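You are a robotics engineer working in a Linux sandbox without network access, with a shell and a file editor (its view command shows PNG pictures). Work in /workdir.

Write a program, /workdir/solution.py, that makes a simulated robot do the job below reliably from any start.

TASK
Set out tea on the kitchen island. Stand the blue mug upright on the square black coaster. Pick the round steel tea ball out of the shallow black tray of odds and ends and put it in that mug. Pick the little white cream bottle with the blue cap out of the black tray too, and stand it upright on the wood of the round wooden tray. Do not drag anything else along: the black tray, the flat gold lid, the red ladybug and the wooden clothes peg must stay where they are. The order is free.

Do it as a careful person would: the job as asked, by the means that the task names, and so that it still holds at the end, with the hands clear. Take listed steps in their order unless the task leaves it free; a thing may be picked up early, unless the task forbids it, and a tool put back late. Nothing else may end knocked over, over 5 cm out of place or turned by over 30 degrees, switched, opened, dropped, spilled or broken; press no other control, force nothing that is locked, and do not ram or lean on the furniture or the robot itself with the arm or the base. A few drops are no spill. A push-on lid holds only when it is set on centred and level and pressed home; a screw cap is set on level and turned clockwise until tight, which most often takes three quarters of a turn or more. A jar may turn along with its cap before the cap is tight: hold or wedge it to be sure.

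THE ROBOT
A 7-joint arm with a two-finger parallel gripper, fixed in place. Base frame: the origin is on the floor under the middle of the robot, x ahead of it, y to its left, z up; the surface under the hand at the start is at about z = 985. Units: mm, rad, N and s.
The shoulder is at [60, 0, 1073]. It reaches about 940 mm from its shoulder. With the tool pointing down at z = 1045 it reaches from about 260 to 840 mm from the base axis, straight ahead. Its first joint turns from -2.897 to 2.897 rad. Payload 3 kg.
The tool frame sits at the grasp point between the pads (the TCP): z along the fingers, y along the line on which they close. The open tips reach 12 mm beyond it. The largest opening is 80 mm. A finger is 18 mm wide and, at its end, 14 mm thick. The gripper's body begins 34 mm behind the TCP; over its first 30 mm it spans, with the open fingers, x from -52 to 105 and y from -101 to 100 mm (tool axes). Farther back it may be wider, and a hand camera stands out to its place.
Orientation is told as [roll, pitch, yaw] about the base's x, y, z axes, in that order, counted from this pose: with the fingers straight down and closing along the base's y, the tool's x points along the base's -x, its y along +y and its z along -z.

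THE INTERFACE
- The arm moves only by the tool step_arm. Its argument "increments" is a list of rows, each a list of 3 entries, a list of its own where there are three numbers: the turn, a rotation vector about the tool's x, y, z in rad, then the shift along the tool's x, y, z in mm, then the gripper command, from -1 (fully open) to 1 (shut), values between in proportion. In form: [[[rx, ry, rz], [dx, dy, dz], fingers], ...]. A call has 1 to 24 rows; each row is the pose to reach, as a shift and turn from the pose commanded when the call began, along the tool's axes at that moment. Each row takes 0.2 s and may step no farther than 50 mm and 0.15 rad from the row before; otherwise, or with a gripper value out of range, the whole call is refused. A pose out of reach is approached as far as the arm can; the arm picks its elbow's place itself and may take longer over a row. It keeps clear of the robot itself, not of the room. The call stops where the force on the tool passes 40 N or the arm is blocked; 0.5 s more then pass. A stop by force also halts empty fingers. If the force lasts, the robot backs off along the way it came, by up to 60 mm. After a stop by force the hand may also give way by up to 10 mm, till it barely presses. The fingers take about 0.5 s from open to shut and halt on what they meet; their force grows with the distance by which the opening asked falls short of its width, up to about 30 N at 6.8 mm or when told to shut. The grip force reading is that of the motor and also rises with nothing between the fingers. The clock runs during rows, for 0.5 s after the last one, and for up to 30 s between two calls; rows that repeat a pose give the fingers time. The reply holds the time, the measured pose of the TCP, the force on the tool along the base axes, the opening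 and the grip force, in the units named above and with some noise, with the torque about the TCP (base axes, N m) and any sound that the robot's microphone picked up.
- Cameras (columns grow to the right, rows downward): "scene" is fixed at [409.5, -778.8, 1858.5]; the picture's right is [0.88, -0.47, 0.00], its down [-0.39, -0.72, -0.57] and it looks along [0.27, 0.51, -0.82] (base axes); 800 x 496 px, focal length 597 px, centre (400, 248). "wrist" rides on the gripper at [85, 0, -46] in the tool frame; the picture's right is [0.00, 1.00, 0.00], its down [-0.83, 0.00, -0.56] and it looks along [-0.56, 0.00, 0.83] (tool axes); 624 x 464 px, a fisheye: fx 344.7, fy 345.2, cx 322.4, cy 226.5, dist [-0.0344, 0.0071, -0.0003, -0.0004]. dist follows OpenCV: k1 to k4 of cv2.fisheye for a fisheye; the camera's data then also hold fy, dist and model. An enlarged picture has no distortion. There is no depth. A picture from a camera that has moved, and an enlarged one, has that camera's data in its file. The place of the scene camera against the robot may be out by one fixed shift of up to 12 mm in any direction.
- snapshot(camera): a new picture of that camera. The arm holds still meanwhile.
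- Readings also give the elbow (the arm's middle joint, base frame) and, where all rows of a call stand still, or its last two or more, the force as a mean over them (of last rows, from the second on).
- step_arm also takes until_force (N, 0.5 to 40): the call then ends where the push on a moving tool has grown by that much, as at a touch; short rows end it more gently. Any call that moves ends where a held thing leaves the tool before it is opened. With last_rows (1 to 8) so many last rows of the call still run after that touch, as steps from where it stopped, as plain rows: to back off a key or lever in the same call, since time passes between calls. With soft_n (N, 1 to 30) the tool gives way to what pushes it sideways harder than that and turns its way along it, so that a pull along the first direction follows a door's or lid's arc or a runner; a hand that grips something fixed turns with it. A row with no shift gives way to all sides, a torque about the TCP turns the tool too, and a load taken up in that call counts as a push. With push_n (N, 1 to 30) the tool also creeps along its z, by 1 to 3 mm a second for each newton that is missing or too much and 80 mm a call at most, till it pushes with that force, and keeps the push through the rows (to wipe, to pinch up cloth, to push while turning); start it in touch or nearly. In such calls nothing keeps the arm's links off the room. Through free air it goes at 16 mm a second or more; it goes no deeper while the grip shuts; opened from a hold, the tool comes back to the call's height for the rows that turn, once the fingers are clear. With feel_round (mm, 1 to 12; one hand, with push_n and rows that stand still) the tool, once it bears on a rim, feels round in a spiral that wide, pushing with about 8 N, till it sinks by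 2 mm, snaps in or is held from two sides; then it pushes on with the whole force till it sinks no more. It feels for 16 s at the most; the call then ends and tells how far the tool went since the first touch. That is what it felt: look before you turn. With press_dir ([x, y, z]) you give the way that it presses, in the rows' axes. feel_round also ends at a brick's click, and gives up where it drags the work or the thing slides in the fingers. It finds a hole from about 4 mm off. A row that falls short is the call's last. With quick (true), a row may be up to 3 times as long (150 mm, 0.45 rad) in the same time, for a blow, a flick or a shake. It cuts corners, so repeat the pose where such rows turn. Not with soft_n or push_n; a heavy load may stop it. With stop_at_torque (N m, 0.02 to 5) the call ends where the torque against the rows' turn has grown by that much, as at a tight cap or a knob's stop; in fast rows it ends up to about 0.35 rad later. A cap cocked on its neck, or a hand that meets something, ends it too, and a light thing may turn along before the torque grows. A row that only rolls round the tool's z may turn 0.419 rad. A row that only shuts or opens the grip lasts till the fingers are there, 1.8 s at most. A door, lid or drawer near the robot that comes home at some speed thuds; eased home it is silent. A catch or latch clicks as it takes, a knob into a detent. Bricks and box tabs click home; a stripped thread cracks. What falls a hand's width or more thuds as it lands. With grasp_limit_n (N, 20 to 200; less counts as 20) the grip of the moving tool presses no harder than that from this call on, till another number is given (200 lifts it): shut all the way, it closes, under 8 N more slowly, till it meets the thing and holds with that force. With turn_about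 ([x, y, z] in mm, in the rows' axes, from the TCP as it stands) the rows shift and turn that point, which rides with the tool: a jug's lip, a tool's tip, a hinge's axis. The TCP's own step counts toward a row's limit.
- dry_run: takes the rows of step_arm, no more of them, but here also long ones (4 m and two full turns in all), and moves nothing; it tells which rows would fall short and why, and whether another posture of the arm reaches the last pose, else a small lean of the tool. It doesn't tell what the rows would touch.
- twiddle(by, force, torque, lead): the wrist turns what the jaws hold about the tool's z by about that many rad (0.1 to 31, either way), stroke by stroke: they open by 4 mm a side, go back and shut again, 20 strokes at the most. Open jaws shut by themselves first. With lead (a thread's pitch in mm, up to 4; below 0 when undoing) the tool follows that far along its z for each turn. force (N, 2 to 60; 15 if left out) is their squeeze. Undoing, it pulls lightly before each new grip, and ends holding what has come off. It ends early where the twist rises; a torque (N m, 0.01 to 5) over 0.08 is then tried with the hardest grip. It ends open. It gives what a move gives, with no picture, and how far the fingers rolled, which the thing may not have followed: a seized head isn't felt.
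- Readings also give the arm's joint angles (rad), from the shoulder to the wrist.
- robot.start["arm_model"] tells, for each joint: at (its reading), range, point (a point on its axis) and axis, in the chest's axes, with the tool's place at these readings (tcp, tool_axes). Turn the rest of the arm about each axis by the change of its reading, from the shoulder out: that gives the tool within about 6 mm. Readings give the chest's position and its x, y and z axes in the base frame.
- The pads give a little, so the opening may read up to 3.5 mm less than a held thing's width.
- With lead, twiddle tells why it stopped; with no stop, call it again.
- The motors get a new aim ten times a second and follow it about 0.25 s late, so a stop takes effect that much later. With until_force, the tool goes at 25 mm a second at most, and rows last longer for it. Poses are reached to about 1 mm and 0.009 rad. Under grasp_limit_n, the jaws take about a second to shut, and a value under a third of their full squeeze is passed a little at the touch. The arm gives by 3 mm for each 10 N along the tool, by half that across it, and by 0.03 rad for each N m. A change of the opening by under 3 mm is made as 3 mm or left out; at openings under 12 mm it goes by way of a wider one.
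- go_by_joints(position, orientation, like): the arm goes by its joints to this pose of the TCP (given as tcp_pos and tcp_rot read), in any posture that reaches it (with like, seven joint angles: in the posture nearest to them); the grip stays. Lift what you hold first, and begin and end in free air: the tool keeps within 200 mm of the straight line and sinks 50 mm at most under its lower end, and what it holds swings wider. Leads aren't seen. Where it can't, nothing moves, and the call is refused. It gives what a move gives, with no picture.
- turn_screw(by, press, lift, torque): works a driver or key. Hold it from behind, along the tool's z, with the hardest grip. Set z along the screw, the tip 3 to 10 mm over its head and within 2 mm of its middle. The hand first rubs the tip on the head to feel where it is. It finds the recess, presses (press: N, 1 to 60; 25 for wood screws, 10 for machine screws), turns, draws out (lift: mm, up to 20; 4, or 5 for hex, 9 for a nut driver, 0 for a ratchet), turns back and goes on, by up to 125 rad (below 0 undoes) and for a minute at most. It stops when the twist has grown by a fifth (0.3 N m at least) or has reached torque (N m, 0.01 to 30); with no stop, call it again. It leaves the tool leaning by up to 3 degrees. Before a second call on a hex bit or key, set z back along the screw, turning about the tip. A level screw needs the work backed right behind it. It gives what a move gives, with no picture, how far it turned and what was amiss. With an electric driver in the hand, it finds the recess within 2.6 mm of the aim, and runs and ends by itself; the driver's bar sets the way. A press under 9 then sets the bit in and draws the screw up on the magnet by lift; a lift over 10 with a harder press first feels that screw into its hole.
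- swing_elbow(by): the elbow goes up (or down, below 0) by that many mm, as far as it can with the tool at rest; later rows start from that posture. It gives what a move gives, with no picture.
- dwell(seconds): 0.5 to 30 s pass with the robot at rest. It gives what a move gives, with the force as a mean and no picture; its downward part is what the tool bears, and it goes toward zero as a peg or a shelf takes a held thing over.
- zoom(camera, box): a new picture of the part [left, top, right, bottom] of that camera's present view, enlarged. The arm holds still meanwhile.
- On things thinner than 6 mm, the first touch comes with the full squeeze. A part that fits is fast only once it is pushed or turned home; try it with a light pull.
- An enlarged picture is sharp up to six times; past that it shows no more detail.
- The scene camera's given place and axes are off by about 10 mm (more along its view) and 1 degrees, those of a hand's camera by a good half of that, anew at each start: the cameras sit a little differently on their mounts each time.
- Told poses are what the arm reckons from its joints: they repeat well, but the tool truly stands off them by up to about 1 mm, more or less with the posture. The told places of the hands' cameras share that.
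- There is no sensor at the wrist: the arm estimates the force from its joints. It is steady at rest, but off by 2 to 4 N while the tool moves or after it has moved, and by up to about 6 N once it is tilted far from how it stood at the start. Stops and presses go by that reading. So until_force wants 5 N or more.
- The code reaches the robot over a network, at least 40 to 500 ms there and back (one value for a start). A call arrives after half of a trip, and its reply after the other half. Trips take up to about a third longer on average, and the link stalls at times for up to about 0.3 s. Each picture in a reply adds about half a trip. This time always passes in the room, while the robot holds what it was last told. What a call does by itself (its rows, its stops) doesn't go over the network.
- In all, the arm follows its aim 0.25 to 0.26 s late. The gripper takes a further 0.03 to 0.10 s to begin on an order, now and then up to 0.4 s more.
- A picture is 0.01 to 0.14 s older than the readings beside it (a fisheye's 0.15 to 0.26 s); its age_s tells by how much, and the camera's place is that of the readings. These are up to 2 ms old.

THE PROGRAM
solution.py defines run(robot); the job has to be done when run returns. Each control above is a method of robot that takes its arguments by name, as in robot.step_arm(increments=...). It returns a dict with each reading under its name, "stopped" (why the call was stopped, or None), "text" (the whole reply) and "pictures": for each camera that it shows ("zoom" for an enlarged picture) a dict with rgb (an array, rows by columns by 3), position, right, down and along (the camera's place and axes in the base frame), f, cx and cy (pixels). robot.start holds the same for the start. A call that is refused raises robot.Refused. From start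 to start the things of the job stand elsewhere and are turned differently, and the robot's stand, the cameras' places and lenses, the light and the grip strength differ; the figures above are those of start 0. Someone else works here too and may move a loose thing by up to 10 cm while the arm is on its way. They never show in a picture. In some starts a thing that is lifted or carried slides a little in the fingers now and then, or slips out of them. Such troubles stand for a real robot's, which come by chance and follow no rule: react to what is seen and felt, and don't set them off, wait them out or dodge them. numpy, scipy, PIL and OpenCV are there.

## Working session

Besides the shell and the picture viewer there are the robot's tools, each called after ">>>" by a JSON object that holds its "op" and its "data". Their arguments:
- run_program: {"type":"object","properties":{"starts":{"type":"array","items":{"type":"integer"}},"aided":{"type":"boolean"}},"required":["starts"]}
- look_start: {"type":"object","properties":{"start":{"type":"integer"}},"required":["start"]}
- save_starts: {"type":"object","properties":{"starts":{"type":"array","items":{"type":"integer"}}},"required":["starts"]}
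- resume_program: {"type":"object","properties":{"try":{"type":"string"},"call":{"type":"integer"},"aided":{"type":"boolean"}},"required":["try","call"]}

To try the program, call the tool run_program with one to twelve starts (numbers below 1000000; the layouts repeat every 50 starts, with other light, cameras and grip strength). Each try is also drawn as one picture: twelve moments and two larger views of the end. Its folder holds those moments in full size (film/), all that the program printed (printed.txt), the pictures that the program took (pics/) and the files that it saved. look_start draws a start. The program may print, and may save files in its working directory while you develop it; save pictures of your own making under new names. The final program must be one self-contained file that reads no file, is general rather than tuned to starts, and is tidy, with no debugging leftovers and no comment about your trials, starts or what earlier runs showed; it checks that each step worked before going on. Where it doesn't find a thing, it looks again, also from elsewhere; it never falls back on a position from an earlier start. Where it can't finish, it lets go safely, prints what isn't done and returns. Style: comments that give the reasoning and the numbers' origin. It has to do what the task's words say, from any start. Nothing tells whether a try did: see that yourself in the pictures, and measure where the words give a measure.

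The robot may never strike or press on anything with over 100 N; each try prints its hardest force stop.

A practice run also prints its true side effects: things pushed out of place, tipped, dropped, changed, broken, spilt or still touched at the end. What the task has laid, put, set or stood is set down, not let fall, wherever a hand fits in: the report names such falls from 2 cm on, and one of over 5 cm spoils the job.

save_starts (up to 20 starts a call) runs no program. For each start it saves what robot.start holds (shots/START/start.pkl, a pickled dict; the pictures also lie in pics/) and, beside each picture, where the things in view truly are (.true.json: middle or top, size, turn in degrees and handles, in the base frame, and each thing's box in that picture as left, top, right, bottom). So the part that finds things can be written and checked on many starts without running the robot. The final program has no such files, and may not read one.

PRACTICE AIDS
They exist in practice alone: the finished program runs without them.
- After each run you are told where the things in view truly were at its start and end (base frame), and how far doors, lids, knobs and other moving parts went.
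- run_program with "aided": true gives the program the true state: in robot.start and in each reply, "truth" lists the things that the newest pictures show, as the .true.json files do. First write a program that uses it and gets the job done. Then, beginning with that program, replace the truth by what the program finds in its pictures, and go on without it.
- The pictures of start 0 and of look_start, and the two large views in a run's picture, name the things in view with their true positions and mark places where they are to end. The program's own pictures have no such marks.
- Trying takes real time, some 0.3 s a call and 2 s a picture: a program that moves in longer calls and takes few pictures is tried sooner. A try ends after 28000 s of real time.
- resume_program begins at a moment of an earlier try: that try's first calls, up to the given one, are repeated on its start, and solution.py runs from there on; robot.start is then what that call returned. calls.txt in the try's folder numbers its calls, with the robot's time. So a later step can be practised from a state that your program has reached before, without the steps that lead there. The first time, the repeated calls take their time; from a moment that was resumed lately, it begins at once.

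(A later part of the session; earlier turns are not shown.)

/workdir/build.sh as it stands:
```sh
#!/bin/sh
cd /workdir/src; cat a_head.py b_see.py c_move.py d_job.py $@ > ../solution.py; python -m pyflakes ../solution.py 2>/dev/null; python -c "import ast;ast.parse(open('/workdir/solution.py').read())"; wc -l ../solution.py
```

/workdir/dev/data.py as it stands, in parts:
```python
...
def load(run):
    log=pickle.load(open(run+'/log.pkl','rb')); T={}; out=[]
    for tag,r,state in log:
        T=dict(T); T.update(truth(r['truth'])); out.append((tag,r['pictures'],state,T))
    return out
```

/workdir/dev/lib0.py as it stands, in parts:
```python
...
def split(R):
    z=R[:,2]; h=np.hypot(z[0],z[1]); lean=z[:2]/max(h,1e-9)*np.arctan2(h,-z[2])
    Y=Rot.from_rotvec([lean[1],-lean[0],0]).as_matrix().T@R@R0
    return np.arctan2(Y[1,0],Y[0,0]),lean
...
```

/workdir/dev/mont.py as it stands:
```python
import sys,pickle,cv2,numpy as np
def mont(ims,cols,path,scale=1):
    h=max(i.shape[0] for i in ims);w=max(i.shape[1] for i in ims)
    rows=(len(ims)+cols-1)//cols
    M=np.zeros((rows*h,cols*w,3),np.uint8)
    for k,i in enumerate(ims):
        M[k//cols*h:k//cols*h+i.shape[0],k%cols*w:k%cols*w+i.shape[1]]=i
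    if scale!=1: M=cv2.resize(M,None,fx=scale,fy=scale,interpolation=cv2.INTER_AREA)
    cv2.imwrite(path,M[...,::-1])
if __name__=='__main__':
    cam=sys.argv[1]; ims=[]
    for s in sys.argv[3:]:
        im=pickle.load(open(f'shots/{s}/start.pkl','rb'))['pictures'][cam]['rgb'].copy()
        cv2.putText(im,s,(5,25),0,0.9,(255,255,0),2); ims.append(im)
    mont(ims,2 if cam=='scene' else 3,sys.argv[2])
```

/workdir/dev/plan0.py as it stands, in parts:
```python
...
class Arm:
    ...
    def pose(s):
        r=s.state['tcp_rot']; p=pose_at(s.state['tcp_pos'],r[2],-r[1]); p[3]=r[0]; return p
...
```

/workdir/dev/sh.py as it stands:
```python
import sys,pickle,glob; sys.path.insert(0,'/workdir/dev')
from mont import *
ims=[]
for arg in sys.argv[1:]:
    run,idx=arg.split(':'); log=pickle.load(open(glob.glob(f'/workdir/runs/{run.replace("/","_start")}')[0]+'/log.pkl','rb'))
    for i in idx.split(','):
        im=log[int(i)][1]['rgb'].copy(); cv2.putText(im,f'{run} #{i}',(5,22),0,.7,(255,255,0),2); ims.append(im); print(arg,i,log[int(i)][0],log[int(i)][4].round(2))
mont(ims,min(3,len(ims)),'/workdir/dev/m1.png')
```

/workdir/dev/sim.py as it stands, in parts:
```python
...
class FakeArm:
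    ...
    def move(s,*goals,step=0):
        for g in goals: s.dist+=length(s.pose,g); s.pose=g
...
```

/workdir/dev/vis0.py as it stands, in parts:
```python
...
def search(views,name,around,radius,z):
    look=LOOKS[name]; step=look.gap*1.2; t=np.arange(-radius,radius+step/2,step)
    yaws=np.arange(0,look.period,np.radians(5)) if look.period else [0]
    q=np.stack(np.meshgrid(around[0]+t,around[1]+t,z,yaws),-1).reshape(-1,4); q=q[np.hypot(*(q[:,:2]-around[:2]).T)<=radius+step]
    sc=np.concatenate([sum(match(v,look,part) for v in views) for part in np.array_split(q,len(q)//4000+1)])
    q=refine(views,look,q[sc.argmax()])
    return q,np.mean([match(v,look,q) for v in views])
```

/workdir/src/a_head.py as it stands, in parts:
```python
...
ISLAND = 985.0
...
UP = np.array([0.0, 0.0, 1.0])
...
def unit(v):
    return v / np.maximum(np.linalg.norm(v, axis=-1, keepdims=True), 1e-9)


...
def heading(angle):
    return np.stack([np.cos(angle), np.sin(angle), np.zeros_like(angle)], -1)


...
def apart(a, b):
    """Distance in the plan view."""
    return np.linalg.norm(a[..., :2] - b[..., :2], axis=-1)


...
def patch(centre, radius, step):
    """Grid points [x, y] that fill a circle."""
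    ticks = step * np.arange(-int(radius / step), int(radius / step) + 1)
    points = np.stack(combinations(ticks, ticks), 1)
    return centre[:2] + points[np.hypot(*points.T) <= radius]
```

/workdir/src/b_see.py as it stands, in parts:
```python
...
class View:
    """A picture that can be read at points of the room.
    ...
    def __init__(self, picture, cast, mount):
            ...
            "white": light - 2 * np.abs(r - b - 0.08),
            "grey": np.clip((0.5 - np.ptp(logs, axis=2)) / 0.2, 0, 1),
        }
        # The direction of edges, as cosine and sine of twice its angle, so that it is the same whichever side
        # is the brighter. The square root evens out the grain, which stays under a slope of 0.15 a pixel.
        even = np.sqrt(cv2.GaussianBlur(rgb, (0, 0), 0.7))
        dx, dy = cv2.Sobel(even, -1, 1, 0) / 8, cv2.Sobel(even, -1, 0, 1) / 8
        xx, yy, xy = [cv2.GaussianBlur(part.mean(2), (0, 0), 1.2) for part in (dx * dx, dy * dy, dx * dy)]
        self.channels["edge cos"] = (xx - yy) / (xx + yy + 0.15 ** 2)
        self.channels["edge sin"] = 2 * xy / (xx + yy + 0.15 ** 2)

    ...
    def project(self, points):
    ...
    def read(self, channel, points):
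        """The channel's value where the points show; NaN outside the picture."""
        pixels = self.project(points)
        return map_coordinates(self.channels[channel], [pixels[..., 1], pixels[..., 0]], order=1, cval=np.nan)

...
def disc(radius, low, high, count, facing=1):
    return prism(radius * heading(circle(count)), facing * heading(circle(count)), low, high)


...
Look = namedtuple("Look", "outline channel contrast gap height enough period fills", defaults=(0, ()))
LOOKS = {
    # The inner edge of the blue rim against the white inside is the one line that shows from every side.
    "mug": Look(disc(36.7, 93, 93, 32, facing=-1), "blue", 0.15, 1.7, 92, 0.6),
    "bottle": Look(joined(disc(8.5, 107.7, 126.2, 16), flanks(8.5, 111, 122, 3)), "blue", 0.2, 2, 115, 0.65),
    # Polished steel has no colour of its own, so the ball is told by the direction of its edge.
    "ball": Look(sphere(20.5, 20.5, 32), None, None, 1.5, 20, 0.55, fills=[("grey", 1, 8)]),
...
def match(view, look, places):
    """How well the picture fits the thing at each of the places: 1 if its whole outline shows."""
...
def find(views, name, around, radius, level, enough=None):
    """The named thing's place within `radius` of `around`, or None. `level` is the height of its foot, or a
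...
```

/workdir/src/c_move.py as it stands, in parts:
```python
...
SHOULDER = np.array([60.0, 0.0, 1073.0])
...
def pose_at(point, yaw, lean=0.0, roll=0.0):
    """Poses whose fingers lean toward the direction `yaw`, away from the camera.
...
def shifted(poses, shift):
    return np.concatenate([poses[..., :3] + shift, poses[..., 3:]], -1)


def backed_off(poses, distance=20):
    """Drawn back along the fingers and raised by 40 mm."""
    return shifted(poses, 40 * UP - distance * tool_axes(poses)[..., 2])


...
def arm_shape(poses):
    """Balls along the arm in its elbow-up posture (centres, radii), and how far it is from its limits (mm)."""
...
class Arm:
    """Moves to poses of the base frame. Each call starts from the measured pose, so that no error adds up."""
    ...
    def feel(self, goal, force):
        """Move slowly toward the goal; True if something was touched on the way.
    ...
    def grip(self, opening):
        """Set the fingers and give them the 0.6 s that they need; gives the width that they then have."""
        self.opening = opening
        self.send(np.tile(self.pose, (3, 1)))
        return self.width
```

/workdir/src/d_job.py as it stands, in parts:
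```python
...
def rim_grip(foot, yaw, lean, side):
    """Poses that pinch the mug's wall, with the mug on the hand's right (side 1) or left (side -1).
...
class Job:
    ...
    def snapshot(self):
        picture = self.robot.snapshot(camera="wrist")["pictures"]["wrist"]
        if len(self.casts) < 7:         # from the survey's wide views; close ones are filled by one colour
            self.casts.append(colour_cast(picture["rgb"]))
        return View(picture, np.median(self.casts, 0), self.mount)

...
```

View /workdir/runs/019_start58/film.png

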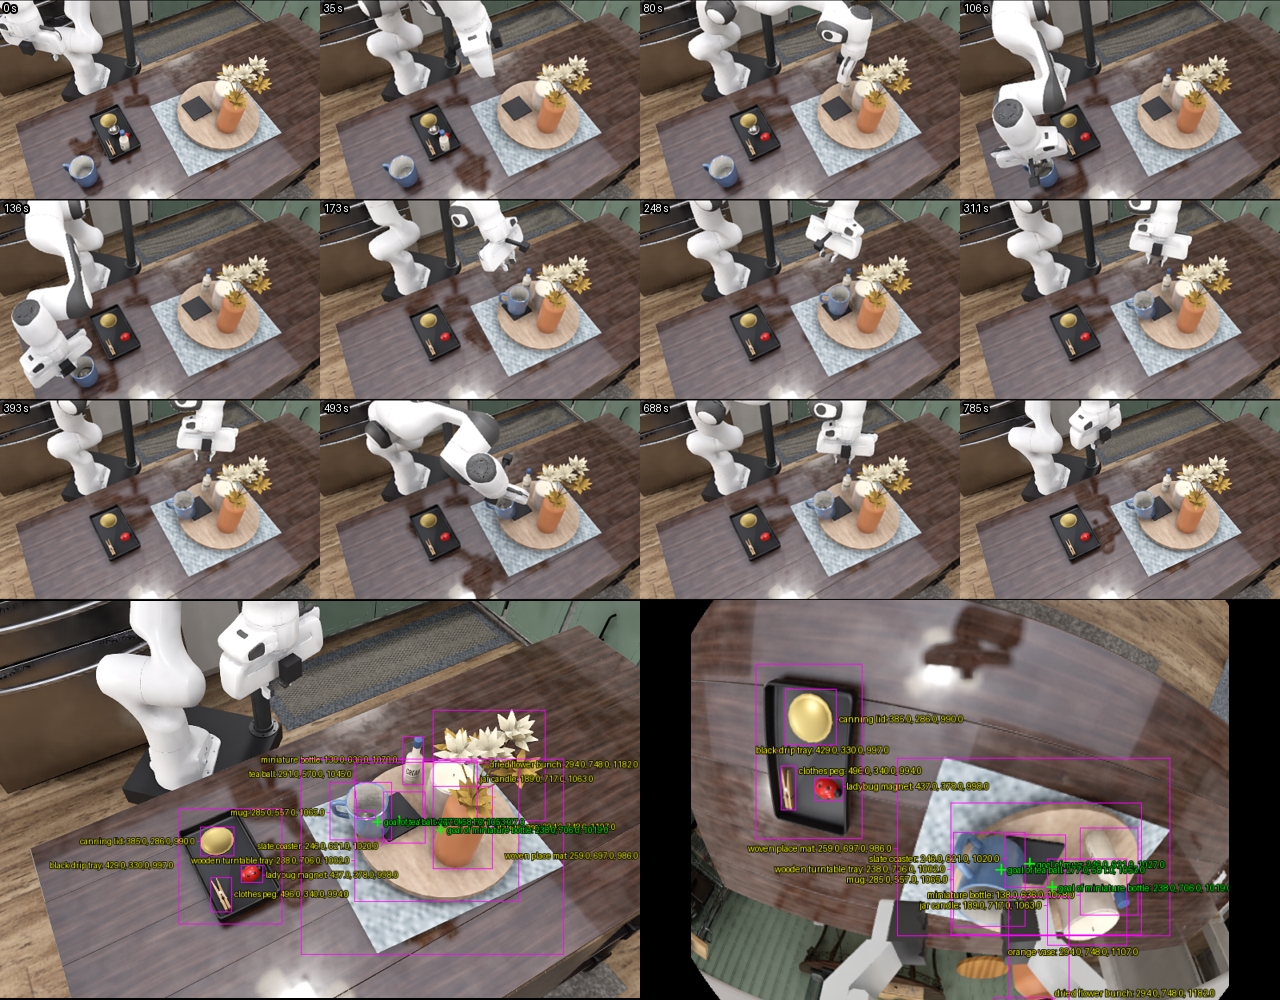

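```bash
cd /workdir; cat > dev/t_loss.py <<'E'
import pickle,glob,numpy as np
from scipy.spatial.transform import Rotation
for d in sorted(glob.glob('/workdir/runs/01[5-9]*')+glob.glob('/workdir/runs/0[2-9]*')):
    try: M=pickle.load(open(d+'/moves.pkl','rb'))
    except Exception: continue
    for i,(p,k,r) in enumerate(M):
        if r['stopped'] and 'left the' in r['stopped']:
            g=max(j for j in range(i) if not np.any([x[1] for x in M[j][1]['increments']]))
            G=M[g][2]; dv=np.array(r['tcp_pos'])-G['tcp_pos']
            print(d[-11:],'w %.0f'%G['gripper_width'],'up %.0f along %.0f'%(dv[2],np.hypot(*dv[:2])),r['stopped'][11:17],'of',len(k['increments']),'moves since grip',i-g,[l for l in r['text'].split('\n') if 'sound' in l.lower() or 'thud' in l][:1])
E
python dev/t_loss.py; sed -n 60,100p runs/019_start60/calls.txt | cut -c1-110; python dev/sh.py 019/60:28,29,30,31,32,33
```

```text
015_start15 w 6 up 64 along 258 row 11 of 12 moves since grip 2 []
015_start16 w 18 up 40 along 1 row 5: of 5 moves since grip 1 []
015_start16 w 6 up 74 along 193 row 20 of 24 moves since grip 2 []
015_start16 w 6 up 81 along 66 row 5: of 24 moves since grip 2 []
/015_start9 w 18 up 40 along 0 row 5: of 5 moves since grip 1 []
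018_start16 w 6 up 40 along 1 row 5: of 5 moves since grip 1 []
/018_start3 w 17 up 41 along 0 row 5: of 5 moves since grip 1 []
019_start51 w 40 up 55 along 89 row 8: of 24 moves since grip 2 []
019_start60 w 40 up 50 along 31 row 6: of 24 moves since grip 2 []
019_start60 w 6 up 72 along 179 row 8: of 12 moves since grip 2 []
60 135.8 s snapshot
61 140.5 s step_arm
62 141.9 s step_arm
63 143.4 s step_arm
64 143.5 s snapshot
65 149.2 s step_arm
66 149.3 s snapshot
67 152.7 s step_arm
68 153.7 s step_arm
69 155.0 s step_arm
70 155.9 s step_arm
71 157.7 s step_arm
72 159.0 s step_arm
73 160.2 s step_arm
74 166.1 s step_arm
75 170.8 s step_arm
76 170.9 s snapshot
77 173.8 s step_arm
78 173.9 s snapshot
79 177.2 s step_arm
80 177.2 s snapshot
81 183.8 s step_arm
82 187.4 s step_arm
83 187.5 s snapshot
84 192.1 s step_arm
85 193.5 s step_arm
86 195.1 s step_arm
87 195.2 s snapshot
88 197.5 s step_arm
89 198.7 s step_arm
90 200.1 s step_arm
91 205.9 s step_arm
92 208.8 s step_arm
93 208.9 s snapshot
94 215.0 s step_arm
95 219.8 s step_arm
96 219.8 s snapshot
97 226.1 s step_arm
98 231.0 s step_arm
99 231.1 s snapshot
100 233.8 s step_arm
019/60:28,29,30,31,32,33 28 lifted [0.04 0.   0.02]
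019/60:28,29,30,31,32,33 29 look_at<locate<mug_is_set [0.04 0.   0.02]
019/60:28,29,30,31,32,33 30 look_at<locate<mug_is_set [0.04 0.   0.02]
019/60:28,29,30,31,32,33 31 look_at<locate<mug_is_set [0.04 0.   0.02]
019/60:28,29,30,31,32,33 32 look_at<locate<mug_is_set [0.04 0.   0.02]
019/60:28,29,30,31,32,33 33 look_at<locate<mug_is_set [0.04 0.   0.02]
```

View /workdir/dev/m1.png

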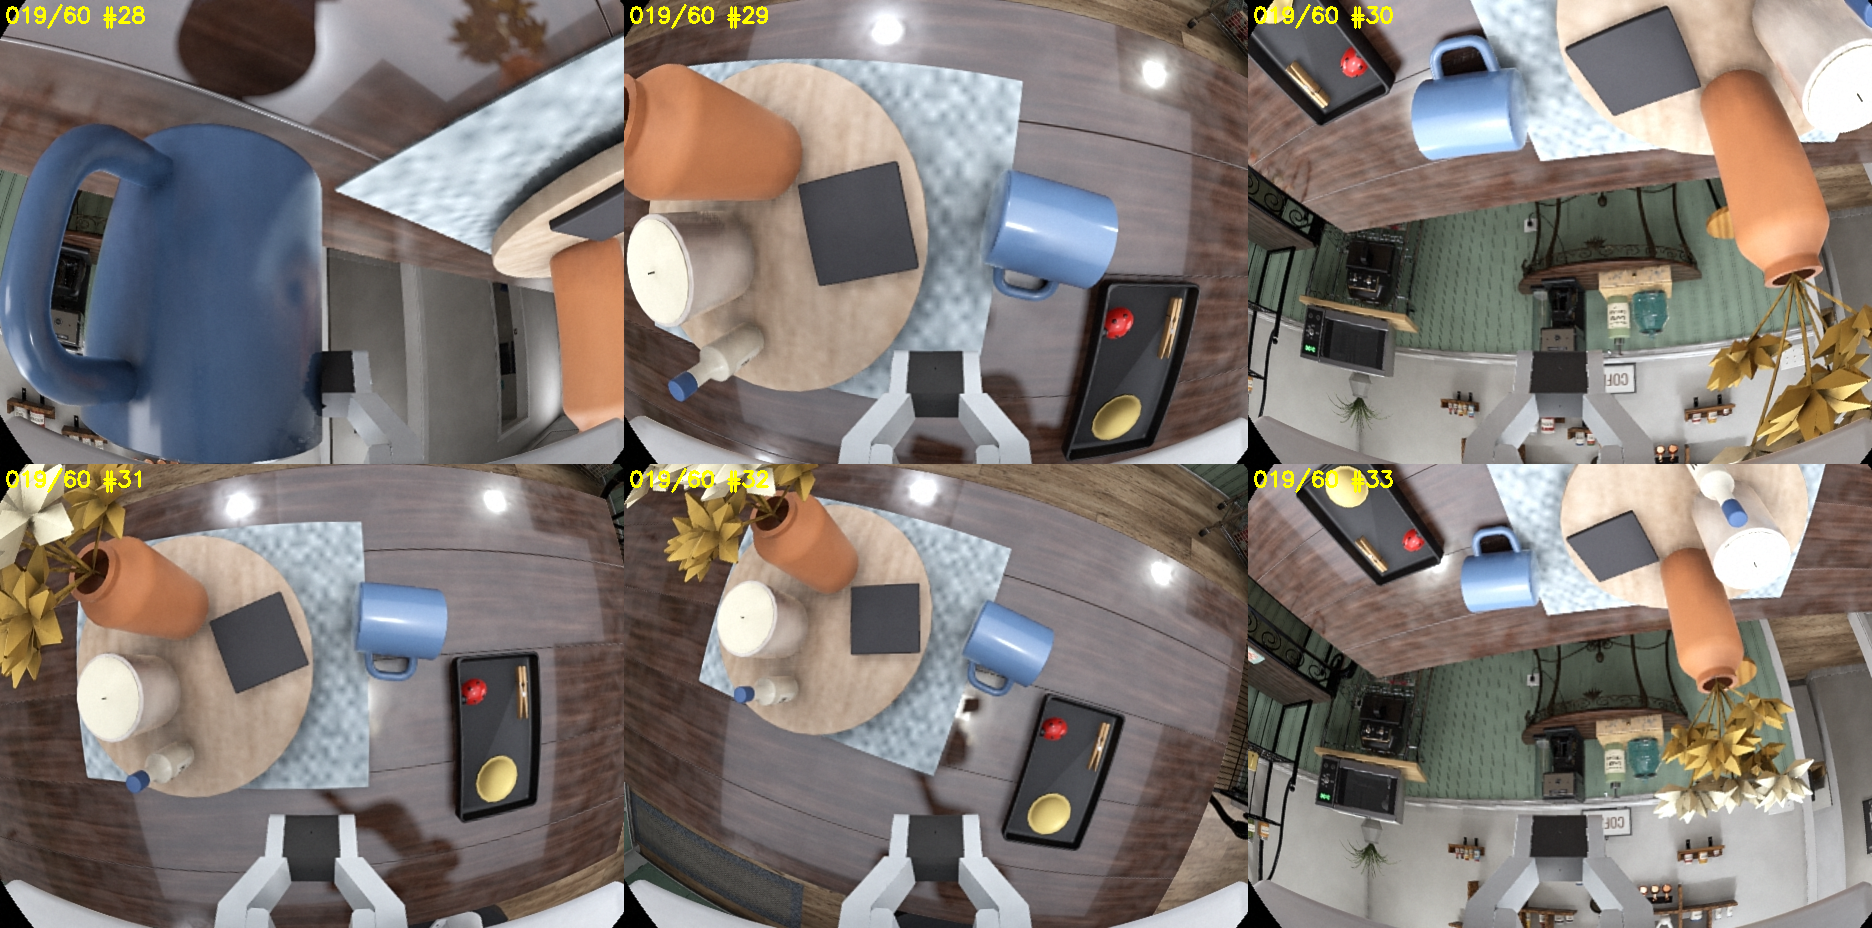

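```bash
cd /workdir/src; cat > x2.py <<'E'


def run(robot):
    H, STEP = 22, 30
    arm = Arm(robot); arm.opening = 0; p = arm.pose
    def show(tag):
        for o in robot.snapshot(camera="scene")["truth"]:
            if o["name"] == "mug": print(tag, "w", arm.width, "tcp", arm.pose[:3].round(), "mug", o["centre"], "tilt", o["tilt"])
    d = unit(np.array([336 - 576, 798 - 723, 0.0]))
    try:
        arm.move(shifted(p, H * UP), step=12)
        arm.move(shifted(p, H * UP + 120 * d), step=STEP); show("edge")
        arm.move(shifted(p, 69 * UP + 130 * d), shifted(p, 69 * UP + 250 * d), step=STEP); show("hover")
    except Trouble as t:
        print(t); arm.grip(26); arm.move(backed_off(arm.pose)); show("lost")
E
cd ..; ./build.sh x2.py
```

```text
1192 ../solution.py
```

>>> {"op": "resume_program", "data": {"try": "019_start60", "call": 85, "aided": true}}

```text
start 60: the program ran to its end; ended at 199 s after 5 calls; force stops 0; side effects: mug is still touched; picture: runs/020_start60/film.png
truly, at the start (base frame, mm): mug middle [576.0, 703.0, 1031.0], turned -90.0 degrees; slate coaster middle [336.0, 798.0, 1020.0], turned 61.0 degrees; tea ball middle [443.0, 485.0, 1009.0], turned 45.0 degrees; miniature bottle middle [494.0, 551.0, 1051.0], turned 45.0 degrees; wooden turntable tray middle [252.0, 861.0, 1002.0], turned 41.0 degrees; canning lid middle [399.0, 441.0, 990.0], turned 45.0 degrees; ladybug magnet middle [451.0, 533.0, 998.0], turned 45.0 degrees; clothes peg middle [510.0, 496.0, 994.0], turned 45.0 degrees; black drip tray middle [443.0, 485.0, 997.0], turned 45.0 degrees
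truly, at the end (base frame, mm): mug middle [338.0, 779.0, 1092.0], turned -91.0 degrees; slate coaster middle [336.0, 798.0, 1020.0], turned 61.0 degrees; miniature bottle middle [172.0, 791.0, 1078.0], turned -26.0 degrees; wooden turntable tray middle [252.0, 861.0, 1002.0], turned 41.0 degrees; canning lid middle [399.0, 441.0, 990.0], turned 45.0 degrees; ladybug magnet middle [462.0, 556.0, 998.0], turned 69.0 degrees; clothes peg middle [510.0, 496.0, 994.0], turned 45.0 degrees; black drip tray middle [443.0, 485.0, 997.0], turned 45.0 degrees; orange vase middle [308.0, 903.0, 1107.0], turned 41.0 degrees; jar candle middle [203.0, 872.0, 1063.0], turned 41.0 degrees; woven place mat middle [273.0, 853.0, 986.0], turned 41.0 degrees; dried flower bunch middle [308.0, 903.0, 1182.0], turned 41.0 degrees
truly, parts that move: right island drawer slides from 0 (shut) to 360 (open) mm: 0 at the start, 0 to 0 on the way, 0 at the end; left island drawer slides from 0 (shut) to 360 (open) mm: 0 at the start, 0 to 0 on the way, 0 at the end
edge w 6.5 tcp [ 423.  761. 1084.] mug [461.0, 740.0, 1042.0] tilt 4
hover w 6.2 tcp [ 302.  799. 1131.] mug [338.0, 779.0, 1092.0] tilt 4
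```

```bash
cd /workdir; sed -i 's/H, STEP = 22, 30/H, STEP = 40, 30/' src/x2.py; ./build.sh x2.py
```

```text
1192 ../solution.py
```

>>> {"op": "resume_program", "data": {"try": "019_start60", "call": 85, "aided": true}}

```text
start 60: the program ran to its end; ended at 199 s after 5 calls; force stops 0; side effects: mug is still touched; picture: runs/021_start60/film.png
truly, at the start (base frame, mm): mug middle [576.0, 703.0, 1031.0], turned -90.0 degrees; slate coaster middle [336.0, 798.0, 1020.0], turned 61.0 degrees; tea ball middle [443.0, 485.0, 1009.0], turned 45.0 degrees; miniature bottle middle [494.0, 551.0, 1051.0], turned 45.0 degrees; wooden turntable tray middle [252.0, 861.0, 1002.0], turned 41.0 degrees; canning lid middle [399.0, 441.0, 990.0], turned 45.0 degrees; ladybug magnet middle [451.0, 533.0, 998.0], turned 45.0 degrees; clothes peg middle [510.0, 496.0, 994.0], turned 45.0 degrees; black drip tray middle [443.0, 485.0, 997.0], turned 45.0 degrees
truly, at the end (base frame, mm): mug middle [337.0, 777.0, 1098.0], turned -90.0 degrees; slate coaster middle [336.0, 798.0, 1020.0], turned 61.0 degrees; miniature bottle middle [172.0, 791.0, 1078.0], turned -26.0 degrees; wooden turntable tray middle [252.0, 861.0, 1002.0], turned 41.0 degrees; canning lid middle [399.0, 441.0, 990.0], turned 45.0 degrees; ladybug magnet middle [462.0, 556.0, 998.0], turned 69.0 degrees; clothes peg middle [510.0, 496.0, 994.0], turned 45.0 degrees; black drip tray middle [443.0, 485.0, 997.0], turned 45.0 degrees; orange vase middle [308.0, 903.0, 1107.0], turned 41.0 degrees; jar candle middle [203.0, 872.0, 1063.0], turned 41.0 degrees; woven place mat middle [273.0, 853.0, 986.0], turned 41.0 degrees; dried flower bunch middle [308.0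, 903.0, 1182.0], turned 41.0 degrees
edge w 6.2 tcp [ 425.  760. 1102.] mug [461.0, 738.0, 1071.0] tilt 1
hover w 6.2 tcp [ 300.  799. 1129.] mug [337.0, 777.0, 1098.0] tilt 1
```

```bash
cd /workdir/src; cat > x2.py <<'E'


def run(robot):
    arm = Arm(robot); yaw, lean = arm.pose[5], -arm.pose[4]
    def truth():
        for cam in ("scene", "wrist"):
            for o in robot.snapshot(camera=cam)["truth"]:
                if o["name"] == "mug":
                    y = np.radians(o["yaw"])
                    return np.r_[np.array(o["centre"][:2]) - 19.5 * heading(y)[:2], o["centre"][2] - 46, y], o["tilt"]
    A, B = np.array([560, 715, ISLAND]), np.array([660, 540, ISLAND])
    mug, _ = truth()
    side = np.sign(np.cross(heading(yaw), arm.pose[:3] - mug[:3])[2])
    for n in range(14):
        H = (18, 30)[n % 2]
        mug[2] = ISLAND
        pick = rim_grip(mug, yaw, lean, side); arm.opening = 26; log = "H %d" % H
        arm.move(backed_off(pick)); arm.move(pick, step=12); arm.grip(0)
        a, b = [shifted(pick, q - mug[:3] + H * UP) for q in (A, B)]
        try:
            arm.move(shifted(pick, H * UP), step=12)
            arm.move(b, a, b, a, step=30)
            q, tilt = truth(); log += " held w %.1f slid %.0f tilt %d" % (arm.width, ISLAND + H - q[2], tilt)
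            arm.feel(shifted(a, -(H + 8) * UP), 7)
        except Trouble as t:
            log += " LOST " + str(t)[20:70]
        arm.grip(26); arm.move(backed_off(arm.pose, 40))
        mug, tilt = truth(); print(log, "| end tilt", tilt, "hdl %.0f" % np.degrees(mug[3]))
        if tilt > 10: break
E
cd ..; ./build.sh x2.py
```

```text
1206 ../solution.py
```

>>> {"op": "resume_program", "data": {"try": "019_start60", "call": 83, "aided": true}}

```text
start 60: the program ran to its end; ended at 478 s after 183 calls; force stops 0; side effects: none; picture: runs/022_start60/film.png
truly, at the start (base frame, mm): mug middle [576.0, 703.0, 1031.0], turned -90.0 degrees; slate coaster middle [336.0, 798.0, 1020.0], turned 61.0 degrees; tea ball middle [443.0, 485.0, 1009.0], turned 45.0 degrees; miniature bottle middle [494.0, 551.0, 1051.0], turned 45.0 degrees; wooden turntable tray middle [252.0, 861.0, 1002.0], turned 41.0 degrees; canning lid middle [399.0, 441.0, 990.0], turned 45.0 degrees; ladybug magnet middle [451.0, 533.0, 998.0], turned 45.0 degrees; clothes peg middle [510.0, 496.0, 994.0], turned 45.0 degrees; black drip tray middle [443.0, 485.0, 997.0], turned 45.0 degrees
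truly, at the end (base frame, mm): mug middle [573.0, 705.0, 1031.0], turned -31.0 degrees; slate coaster middle [336.0, 798.0, 1020.0], turned 61.0 degrees; miniature bottle middle [172.0, 791.0, 1078.0], turned -26.0 degrees; wooden turntable tray middle [252.0, 861.0, 1002.0], turned 41.0 degrees; canning lid middle [399.0, 441.0, 990.0], turned 45.0 degrees; ladybug magnet middle [462.0, 556.0, 998.0], turned 69.0 degrees; clothes peg middle [510.0, 496.0, 994.0], turned 45.0 degrees; black drip tray middle [443.0, 485.0, 997.0], turned 45.0 degrees; orange vase middle [308.0, 903.0, 1107.0], turned 41.0 degrees; dried flower bunch middle [308.0, 903.0, 1182.0], turned 41.0 degrees; woven place mat middle [273.0, 853.0, 986.0], turned 41.0 degrees; jar candle middle [203.0, 872.0, 1063.0], turned 41.0 degrees
truly, parts that move: right island drawer slides from 0 (shut) to 360 (open) mm: 0 at the start, 0 to 0 on the way, 0 at the end; left island drawer slides from 0 (shut) to 360 (open) mm: 0 at the start, 0 to 0 on the way, 0 at the end
H 18 held w 6.2 slid 10 tilt 19 | end tilt 0 hdl -66
H 30 held w 5.9 slid 18 tilt 14 | end tilt 0 hdl -60
H 18 held w 6.2 slid 2 tilt 2 | end tilt 0 hdl -59
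H 30 held w 6.2 slid 1 tilt 2 | end tilt 0 hdl -59
H 18 held w 6.2 slid 5 tilt 2 | end tilt 0 hdl -56
H 30 held w 6.2 slid 2 tilt 2 | end tilt 0 hdl -56
H 18 held w 6.2 slid 1 tilt 1 | end tilt 0 hdl -56
H 30 held w 5.3 slid 18 tilt 4 | end tilt 0 hdl -47
H 18 held w 5.6 slid 4 tilt 4 | end tilt 0 hdl -46
H 30 held w 5.9 slid 16 tilt 10 | end tilt 0 hdl -45
H 18 held w 5.9 slid 2 tilt 2 | end tilt 0 hdl -44
H 30 held w 5.9 slid 9 tilt 11 | end tilt 0 hdl -36
H 18 held w 6.2 slid 4 tilt 2 | end tilt 0 hdl -30
H 30 held w 6.2 slid 1 tilt 2 | end tilt 0 hdl -31
```

```bash
cd /workdir/dev; cat > t_sag.py <<'E'
import sys,glob,re; sys.argv=['x']
exec(open('sim.py').read().split("class FakeArm")[0])
for d in sorted(glob.glob('/workdir/runs/01[89]_*')):
    log=pickle.load(open(d+'/log.pkl','rb')); out=[]
    for l in open(d+'/out.txt'):
        m=re.match(r'REL #(\d+) mug hover lean (\S+) w (\S+) (\[.*\]) tilt (\d+)',l)
        if not m: continue
        tag,pic,T,mount,cast,at=log[int(m[1])]; v=View(pic,cast,mount)
        r,dn,al=v.told_axes; y=r; x=-0.83*dn-0.56*al; z=np.cross(x,y); x,z=unit(x),unit(z)
        tcp=v.told_eye-85*x+46*z; yaw=np.arctan2(y[1],y[0])-np.pi/2; lean=np.arcsin(z@heading(yaw))
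        res=[]
        for side in(1,-1):
            foot=tcp-(rim_grip(np.zeros(3),yaw,lean,side)[:3])
            drops=np.arange(-4,28,2.); P=np.c_[foot-drops[:,None]*UP,0*drops]
            f=match(v,Look(disc(39,1,92,48),'blue',.15,2.5,0,0),P); res.append((f.max(),drops[f.argmax()],f[2:5].max()))
        print(d[-11:],m[2],m[4],m[5],'best %.2f at %d; nominal %.2f'%max(res))
E
python t_sag.py
```

```text
018_start15 20 [ 6. -1. 20.] 3 best 0.54 at 16; nominal 0.17
018_start16 35 [1. 1. 2.] 2 best 0.25 at -2; nominal 0.20
018_start18 40 [1. 1. 1.] 2 best 0.18 at 0; nominal 0.18
/018_start3 20 [ 1. -2.  2.] 2 best 0.75 at -2; nominal 0.72
018_start59 34 [ 1. -1.  1.] 2 best 0.24 at 0; nominal 0.24
018_start66 -30 [-0.  2.  1.] 2 best 0.36 at 0; nominal 0.36
019_start50 20 [ 1. -2.  2.] 2 best 0.52 at -2; nominal 0.49
019_start51 27 [ 2. -1.  4.] 2 best 0.67 at 0; nominal 0.67
019_start52 20 [ 3. -2.  1.] 3 best 0.90 at 0; nominal 0.90
019_start54 20 [ 0. -0.  2.] 2 best 0.36 at -2; nominal 0.30
019_start56 20 [ 2. -1.  1.] 3 best 0.32 at -2; nominal 0.31
019_start58 10 [ 1. -3.  0.] 2 best 0.42 at 2; nominal 0.42
019_start58 10 [ 1. -2.  2.] 2 best 0.40 at 4; nominal 0.40
019_start58 10 [-1. -3.  1.] 2 best 0.40 at 2; nominal 0.40
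019_start58 10 [-0. -2.  1.] 2 best 0.39 at 2; nominal 0.39
019_start61 20 [-2. -1.  3.] 3 best 0.50 at 0; nominal 0.50
019_start62 20 [ 1. -2.  6.] 2 best 0.95 at 2; nominal 0.95
019_start63 20 [ 1. -4.  0.] 2 best 0.36 at 0; nominal 0.36
019_start69 40 [1. 3. 2.] 2 best 0.27 at 2; nominal 0.27
/019_start9 34 [1. 1. 7.] 4 best 0.47 at 0; nominal 0.47
```

```bash
cd /workdir; grep -B6 -A3 "TEXT" runs/019_start54/out.txt | cut -c1-900; echo; sed -n '/^#2[0-9]/,$p' runs/019_start63/out.txt | grep -E "^#|find ball|Trou" | cut -c1-100 | tail -42; grep -h -A2 "ball_is_in" runs/019*/out.txt | head -0
```

```text
    find ball 0.44 err [ 0.6  1.3 -2. ] NO
#29 look_at<ball_is_in<achieve [ 555.  283. 1283.] [ -0. -10.  50.] t 213.5
    find ball 0.46 err [ 1.4  2.8 -2. ] NO
#30 look_at<ball_is_in<achieve [ 498.  366. 1278.] [  0.  30. 160.] t 220.9
#31 look_at<locate<ball_is_in [ 514.  284. 1132.] [ -0.  30. 210.] t 224.3
    find ball 0.55 err [ 3.   2.9 -8. ] NO
    TEXT time_s: 226.3 | tcp_pos: [475.4, 297.0, 1192.2] | tcp_rot: [-0.002, 0.526, -2.621] | ft_force: [-1.8, -1.4, 1.3] | wrist_torque: [0.07, -0.15, 0.05] | gripper_width: 26.4 | finger_force: 0.0 | joint angles: [2.808, 0.658, -2.314, 2.342, 0.677, 0.813, -3.515] | elbow: [-61.0, 106.0, 1356.8] | out of reach, approached as far as the arm can: row 3 (row 3: the arm would meet the robot's body; short by 36.0 mm and 0.0 rad) | joints allow a turn about the tool's z of: [0.0, -0.175] | chest position: [0.1, -0.1, 1073.0] | chest axes: [[1.0, 0.0, 0.0], [0.0, 1.0, 0.0], [0.0, 0.0, 1.0]]
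Trouble: the arm fell short of its aim
#32 look_at<locate<locate_mug [ 514.  282. 1238.] [ -0.  30. 210.] t 228.2
    find mug 1.00 err [-0.8  2.1  0. ] 

#20 look_at<locate<locate_mug [ 671.  331. 1205.] [  0.  30. 201.] t 160.9
#21 confirm<set_mug<achieve [ 762.  335. 1113.] [  0. -20.  80.] t 170.0
#24 look_at<locate<mug_is_set [ 480.  515. 1239.] [  0.  30. -40.] t 202.6
#25 look_at<mug_is_set<achieve [ 492.  506. 1216.] [ -0.  30. -40.] t 205.3
#26 look_at<locate<bottle_is_set [ 321.  502. 1258.] [  0.  30. -40.] t 208.6
#27 look_at<locate<locate_mug [ 482.  515. 1240.] [  0.  30. -40.] t 211.9
    find ball 0.47 err [ 0.8  3.1 -2. ] NO
#28 look_at<ball_is_in<achieve [ 387.  518. 1282.] [  0. -10.  70.] t 220.2
    find ball 0.35 err [ -9.2 -33.5  -2. ] NO
#29 look_at<ball_is_in<achieve [ 312.  541. 1278.] [  0.  30. 200.] t 228.8
    find ball 0.46 err [-7.8 -2.4 -2. ] NO
#30 look_at<ball_is_in<achieve [ 455.  538. 1283.] [  0.  30. -40.] t 242.4
#31 look_at<locate<ball_is_in [ 489.  528. 1132.] [ -0.  30. -30.] t 245.4
    find ball 0.55 err [-1.2  3.  -8. ] NO
#32 look_at<locate<ball_is_in [ 396.  502. 1190.] [  0. -10.  80.] t 253.5
    find ball 0.45 err [-93.3 130.6 -16. ] NO
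#33 look_at<locate<ball_is_in [ 307.  518. 1240.] [ -0.  30. 210.] t 262.6
    find ball 0.44 err [ 7.6  6.5 -8. ] NO
#34 look_at<locate<ball_is_in [ 147.  577. 1316.] [ -0. -20.   0.] t 274.6
    find ball 0.53 err [ 83.5  51.4 -47. ] NO
#35 look_at<locate<ball_is_in [ 445.  476. 1350.] [  0. -10. 110.] t 282.0
    find ball 0.53 err [151.6  69.4 -47. ] NO
#36 look_at<locate<ball_is_in [ 274.  462. 1524.] [  0.  30. 220.] t 291.4
    find ball 0.65 err [411.1 -92.9 -47. ] 
#37 look_at<locate<ball_is_in [ 768.  470. 1129.] [ -0.  30. 210.] t 299.6
    find ball 0.32 err [358.4 -94.  -47. ] NO
#38 look_at<locate<ball_is_in [ 689.  522. 1168.] [ -0. -40. -10.] t 313.6
    find ball 0.52 err [ 557.2 -205.9  -47. ] NO
#39 look_at<locate<ball_is_in [ 791.  323. 1193.] [  0. -40.  80.] t 319.5
    find ball 0.41 err [ 374.6 -213.4  -47. ] NO
Trouble: the ball is not to be seen
#40 look_at<locate<mug_is_set [ 481.  515. 1238.] [  0.  30. -39.] t 329.7
#41 look_at<mug_is_set<achieve [ 497.  514. 1216.] [ -0.  30. -40.] t 332.4
#42 look_at<locate<bottle_is_set [ 321.  503. 1258.] [  0.  30. -40.] t 336.0
#43 look_at<locate<locate_mug [ 482.  516. 1239.] [  0.  30. -40.] t 339.2
    find ball 0.48 err [ 1.2  2.9 -2. ] 
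#44 look_at<locate<mug_is_set [ 482.  516. 1239.] [  0.  30. -40.] t 342.0
#45 look_at<mug_is_set<achieve [ 491.  506. 1216.] [ -0.  30. -40.] t 344.7
```

```bash
cd /workdir/dev; cat > t_in.py <<'E'
import sys,glob,re; sys.argv=['x']
exec(open('sim.py').read().split("class FakeArm")[0])
from mont import mont
ims=[];D=[]
for d in sorted(glob.glob('/workdir/runs/01[1589]_*')):
    log=pickle.load(open(d+'/log.pkl','rb')); seen=set()
    for i,(tag,pic,T,mount,cast,at) in enumerate(log):
        if ('locate<locate_mug' in tag or 'look_at<ball_is_in' in tag) and 'mug' in T and T['mug'][4]<3 and 'ball' in T:
            v=View(pic,cast,mount); m=T['mug'][:4]; 
            if apart(v.eye,m)>60: continue
            inside=apart(T['ball'],m)<30 and T['ball'][2]<m[2]+15
            key=(inside,m[2]>1000)
            D.append((d[-11:],i,inside,pic,cast,mount,m,T['ball']))
            if key in seen: continue
            seen.add(key)
            if not d.split('/')[-1].startswith('019'): continue
            c=v.project(m[:3]+50*UP).astype(int); im=cv2.getRectSubPix(pic['rgb'],(170,170),tuple(map(float,c)))
            cv2.putText(im,d[-2:]+'#%d'%i,(2,12),0,.45,(255,255,0),1); ims.append(im)
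print(len(D),sum(x[2] for x in D)); pickle.dump(D,open('inmug.pkl','wb')); mont(ims,9,'m1.png')
E
python t_in.py
cat > t_q.py <<'E'
import sys,glob,re; sys.argv=['x']
exec(open('sim.py').read().split("class FakeArm")[0])
for d in sorted(glob.glob('/workdir/runs/01[89]_*')):
    M=pickle.load(open(d+'/moves.pkl','rb')); Q=[];E=[]
    for p,k,r in M:
        q=np.array(eval(re.search(r'joint angles: (\[.*?\])',r['text'])[1])); Q.append(q)
        ro,pi,ya=r['tcp_rot']; P=pose_at(r['tcp_pos'],ya,-pi,ro); E.append(np.linalg.norm(arm_shape(P[None])[0][0,-1]-r['elbow']))
    Q=np.array(Q); print(d[-11:],'q1',Q[:,0].min(),Q[:,0].max(),'q2',Q[:,1].min(),Q[:,1].max(),'q3',Q[:,2].min(),Q[:,2].max(),'elbow err med %.0f max %.0f'%(np.median(E),max(E)))
print(r.keys())
E
python t_q.py
```

```text
170 106
018_start15 q1 0.939 2.248 q2 -0.625 0.49 q3 -1.199 -0.178 elbow err med 53 max 156
018_start16 q1 -1.386 1.311 q2 -0.85 0.784 q3 -0.595 2.396 elbow err med 42 max 203
018_start18 q1 -0.222 0.805 q2 -0.665 0.934 q3 -0.529 0.23 elbow err med 13 max 42
/018_start3 q1 0.66 2.105 q2 -0.625 0.754 q3 -0.764 0.262 elbow err med 13 max 89
018_start59 q1 0.545 2.307 q2 -0.77 0.932 q3 -1.213 0.272 elbow err med 27 max 150
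018_start66 q1 -0.094 1.126 q2 -0.775 0.642 q3 -0.641 0.887 elbow err med 32 max 117
019_start50 q1 -1.042 0.168 q2 -0.476 0.836 q3 -0.7 0.122 elbow err med 6 max 65
019_start51 q1 -0.284 1.744 q2 -0.611 0.941 q3 -1.042 0.471 elbow err med 15 max 116
019_start52 q1 0.614 2.3 q2 -1.005 0.543 q3 -1.269 -0.051 elbow err med 44 max 202
019_start54 q1 -0.202 2.812 q2 -0.653 1.368 q3 -2.438 0.103 elbow err med 62 max 394
019_start56 q1 1.185 2.409 q2 -1.234 0.384 q3 -1.541 0.04 elbow err med 37 max 348
019_start58 q1 -0.162 1.196 q2 -0.733 0.583 q3 -0.056 1.344 elbow err med 23 max 184
019_start60 q1 -0.098 1.464 q2 -0.531 0.88 q3 -0.166 1.487 elbow err med 16 max 118
019_start61 q1 -0.25 1.234 q2 -0.654 0.527 q3 -0.749 0.48 elbow err med 22 max 64
019_start62 q1 -0.702 2.609 q2 -0.723 0.965 q3 -2.519 0.278 elbow err med 51 max 205
019_start63 q1 0.119 1.302 q2 -0.506 0.874 q3 -0.955 0.724 elbow err med 7 max 77
019_start69 q1 -0.51 0.475 q2 -0.586 0.922 q3 -0.723 0.646 elbow err med 13 max 78
/019_start9 q1 0.531 2.306 q2 -0.766 0.932 q3 -1.194 0.195 elbow err med 31 max 139
dict_keys(['stopped', 'text', 'time_s', 'tcp_pos', 'tcp_rot', 'ft_force', 'mean force', 'wrist_torque', 'gripper_width', 'finger_force', 'joint angles', 'elbow', "joints allow a turn about the tool's z of", 'chest position', 'chest axes'])
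```

View /workdir/dev/m1.png

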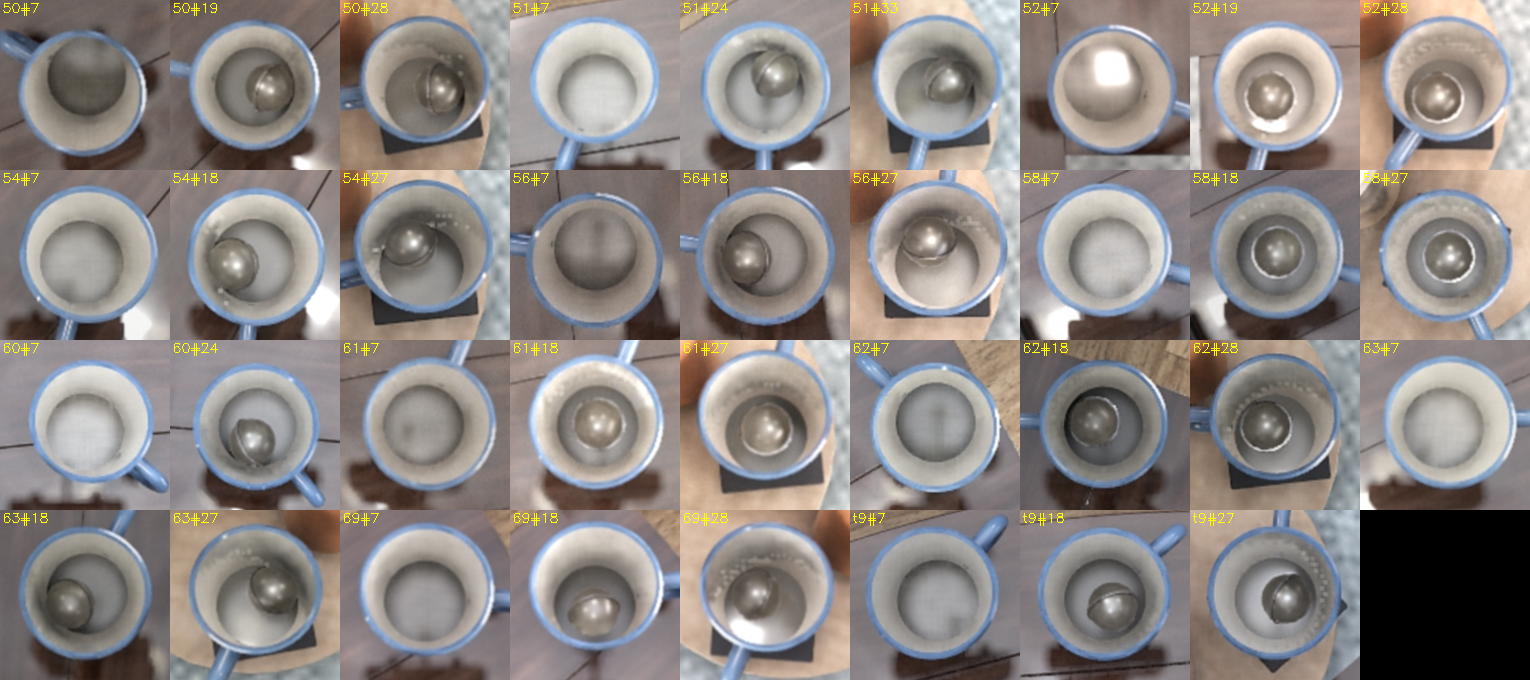

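```bash
cd /workdir/dev; cat > t_in2.py <<'E'
import sys,glob,re; sys.argv=['x']
exec(open('sim.py').read().split("class FakeArm")[0])
D=pickle.load(open('inmug.pkl','rb'))
def one(x):
    n,i,inside,pic,cast,mount,m,b=x; v=View(pic,cast,mount); out=[]
    m=find([v],'mug',m,10,m[2],-1)
    rgb=cv2.GaussianBlur(pic['rgb'].astype(np.float32),(0,0),.7); even=np.sqrt(cv2.GaussianBlur(rgb,(0,0),.7))
    dx,dy=cv2.Sobel(even,-1,1,0)/8,cv2.Sobel(even,-1,0,1)/8
    xx,yy,xy=[cv2.GaussianBlur(p.mean(2),(0,0),1.2) for p in(dx*dx,dy*dy,dx*dy)]
    P=patch(m,17,1.5); P=np.c_[P,np.full(len(P),m[2]+6),np.zeros(len(P))]
    for k in(.15,.1,.07):
        v.channels['edge cos']=(xx-yy)/(xx+yy+k*k); v.channels['edge sin']=2*xy/(xx+yy+k*k)
        out.append(match(v,LOOKS['ball'],P).max())
    v.channels['g']=np.sqrt(xx+yy); Q=patch(m,24,1); Q=np.c_[Q,np.full(len(Q),m[2]+6)]; g=v.read('g',Q); out+=[np.nanmean(g),np.nanmean(g>.1)]
    return out
from multiprocessing import Pool
with Pool() as p: S=np.array(p.map(one,D))
I=np.array([x[2] for x in D])
for c in range(S.shape[1]): print(c,'empty top',np.sort(S[~I,c])[-5:].round(2),'ball low',np.sort(S[I,c])[:8].round(2))
E
OMP_NUM_THREADS=1 python t_in2.py
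cat > t_q.py <<'E'
import sys,glob,re; sys.argv=['x']
exec(open('sim.py').read().split("class FakeArm")[0])
for d in sorted(glob.glob('/workdir/runs/01[89]_*')):
    M=pickle.load(open(d+'/moves.pkl','rb')); E=[]
    for p,k,r in M:
        ro,pi,ya=r['tcp_rot']; P=pose_at(r['tcp_pos'],ya,-pi,ro); e=arm_shape(P[None])[0][0,-1]-r['elbow']; E.append((np.linalg.norm(e),e[2],r['time_s'],apart(P,SHOULDER),r['joint angles'][1]))
    E=np.array(E); i=E[:,0].argmax(); print(d[-11:],'max err %.0f dz %.0f t %.0f dist %.0f q2 %.1f'%tuple(E[i]),'n>100:',(E[:,0]>100).sum(),'max dz %.0f'%E[:,1].max(), 'dz>20',(E[:,1]>20).sum(),'of',len(E))
E
python t_q.py
```

```text
0 empty top [0.42 0.43 0.43 0.44 0.59] ball low [0.36 0.36 0.37 0.41 0.42 0.42 0.42 0.44]
1 empty top [0.49 0.49 0.51 0.55 0.7 ] ball low [0.43 0.43 0.43 0.48 0.48 0.49 0.49 0.5 ]
2 empty top [0.55 0.55 0.58 0.64 0.76] ball low [0.47 0.47 0.48 0.51 0.52 0.52 0.53 0.55]
3 empty top [0.08 0.09 0.09 0.1  0.13] ball low [0.19 0.19 0.19 0.2  0.2  0.2  0.2  0.2 ]
4 empty top [0.33 0.34 0.35 0.5  0.61] ball low [0.61 0.64 0.66 0.66 0.66 0.67 0.67 0.67]
018_start15 max err 156 dz 38 t 119 dist 466 q2 -0.6 n>100: 6 max dz 38 dz>20 4 of 59
018_start16 max err 203 dz 52 t 260 dist 400 q2 0.8 n>100: 6 max dz 52 dz>20 2 of 74
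018_start18 max err 42 dz 11 t 137 dist 891 q2 0.9 n>100: 0 max dz 12 dz>20 0 of 63
/018_start3 max err 89 dz 10 t 216 dist 400 q2 -0.5 n>100: 0 max dz 16 dz>20 0 of 67
018_start59 max err 150 dz 28 t 233 dist 400 q2 -0.7 n>100: 1 max dz 28 dz>20 1 of 61
018_start66 max err 117 dz 20 t 213 dist 341 q2 -0.5 n>100: 13 max dz 20 dz>20 1 of 63
019_start50 max err 65 dz 16 t 189 dist 808 q2 0.8 n>100: 0 max dz 16 dz>20 0 of 70
019_start51 max err 116 dz 17 t 275 dist 400 q2 -0.6 n>100: 1 max dz 25 dz>20 4 of 74
019_start52 max err 202 dz 57 t 65 dist 422 q2 -0.8 n>100: 12 max dz 59 dz>20 11 of 63
019_start54 max err 394 dz 194 t 261 dist 400 q2 1.4 n>100: 15 max dz 194 dz>20 18 of 72
019_start56 max err 348 dz 131 t 32 dist 336 q2 -1.2 n>100: 11 max dz 131 dz>20 5 of 58
019_start58 max err 184 dz 43 t 785 dist 400 q2 -0.7 n>100: 1 max dz 43 dz>20 1 of 221
019_start60 max err 118 dz 46 t 317 dist 784 q2 0.8 n>100: 3 max dz 46 dz>20 6 of 113
019_start61 max err 64 dz 9 t 158 dist 702 q2 0.4 n>100: 0 max dz 9 dz>20 0 of 60
019_start62 max err 205 dz 70 t 246 dist 475 q2 0.7 n>100: 15 max dz 70 dz>20 15 of 62
019_start63 max err 77 dz 24 t 314 dist 817 q2 0.9 n>100: 0 max dz 24 dz>20 2 of 86
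019_start69 max err 78 dz 8 t 66 dist 523 q2 -0.5 n>100: 0 max dz 8 dz>20 0 of 65
/019_start9 max err 139 dz 25 t 237 dist 400 q2 -0.6 n>100: 2 max dz 25 dz>20 1 of 63
```

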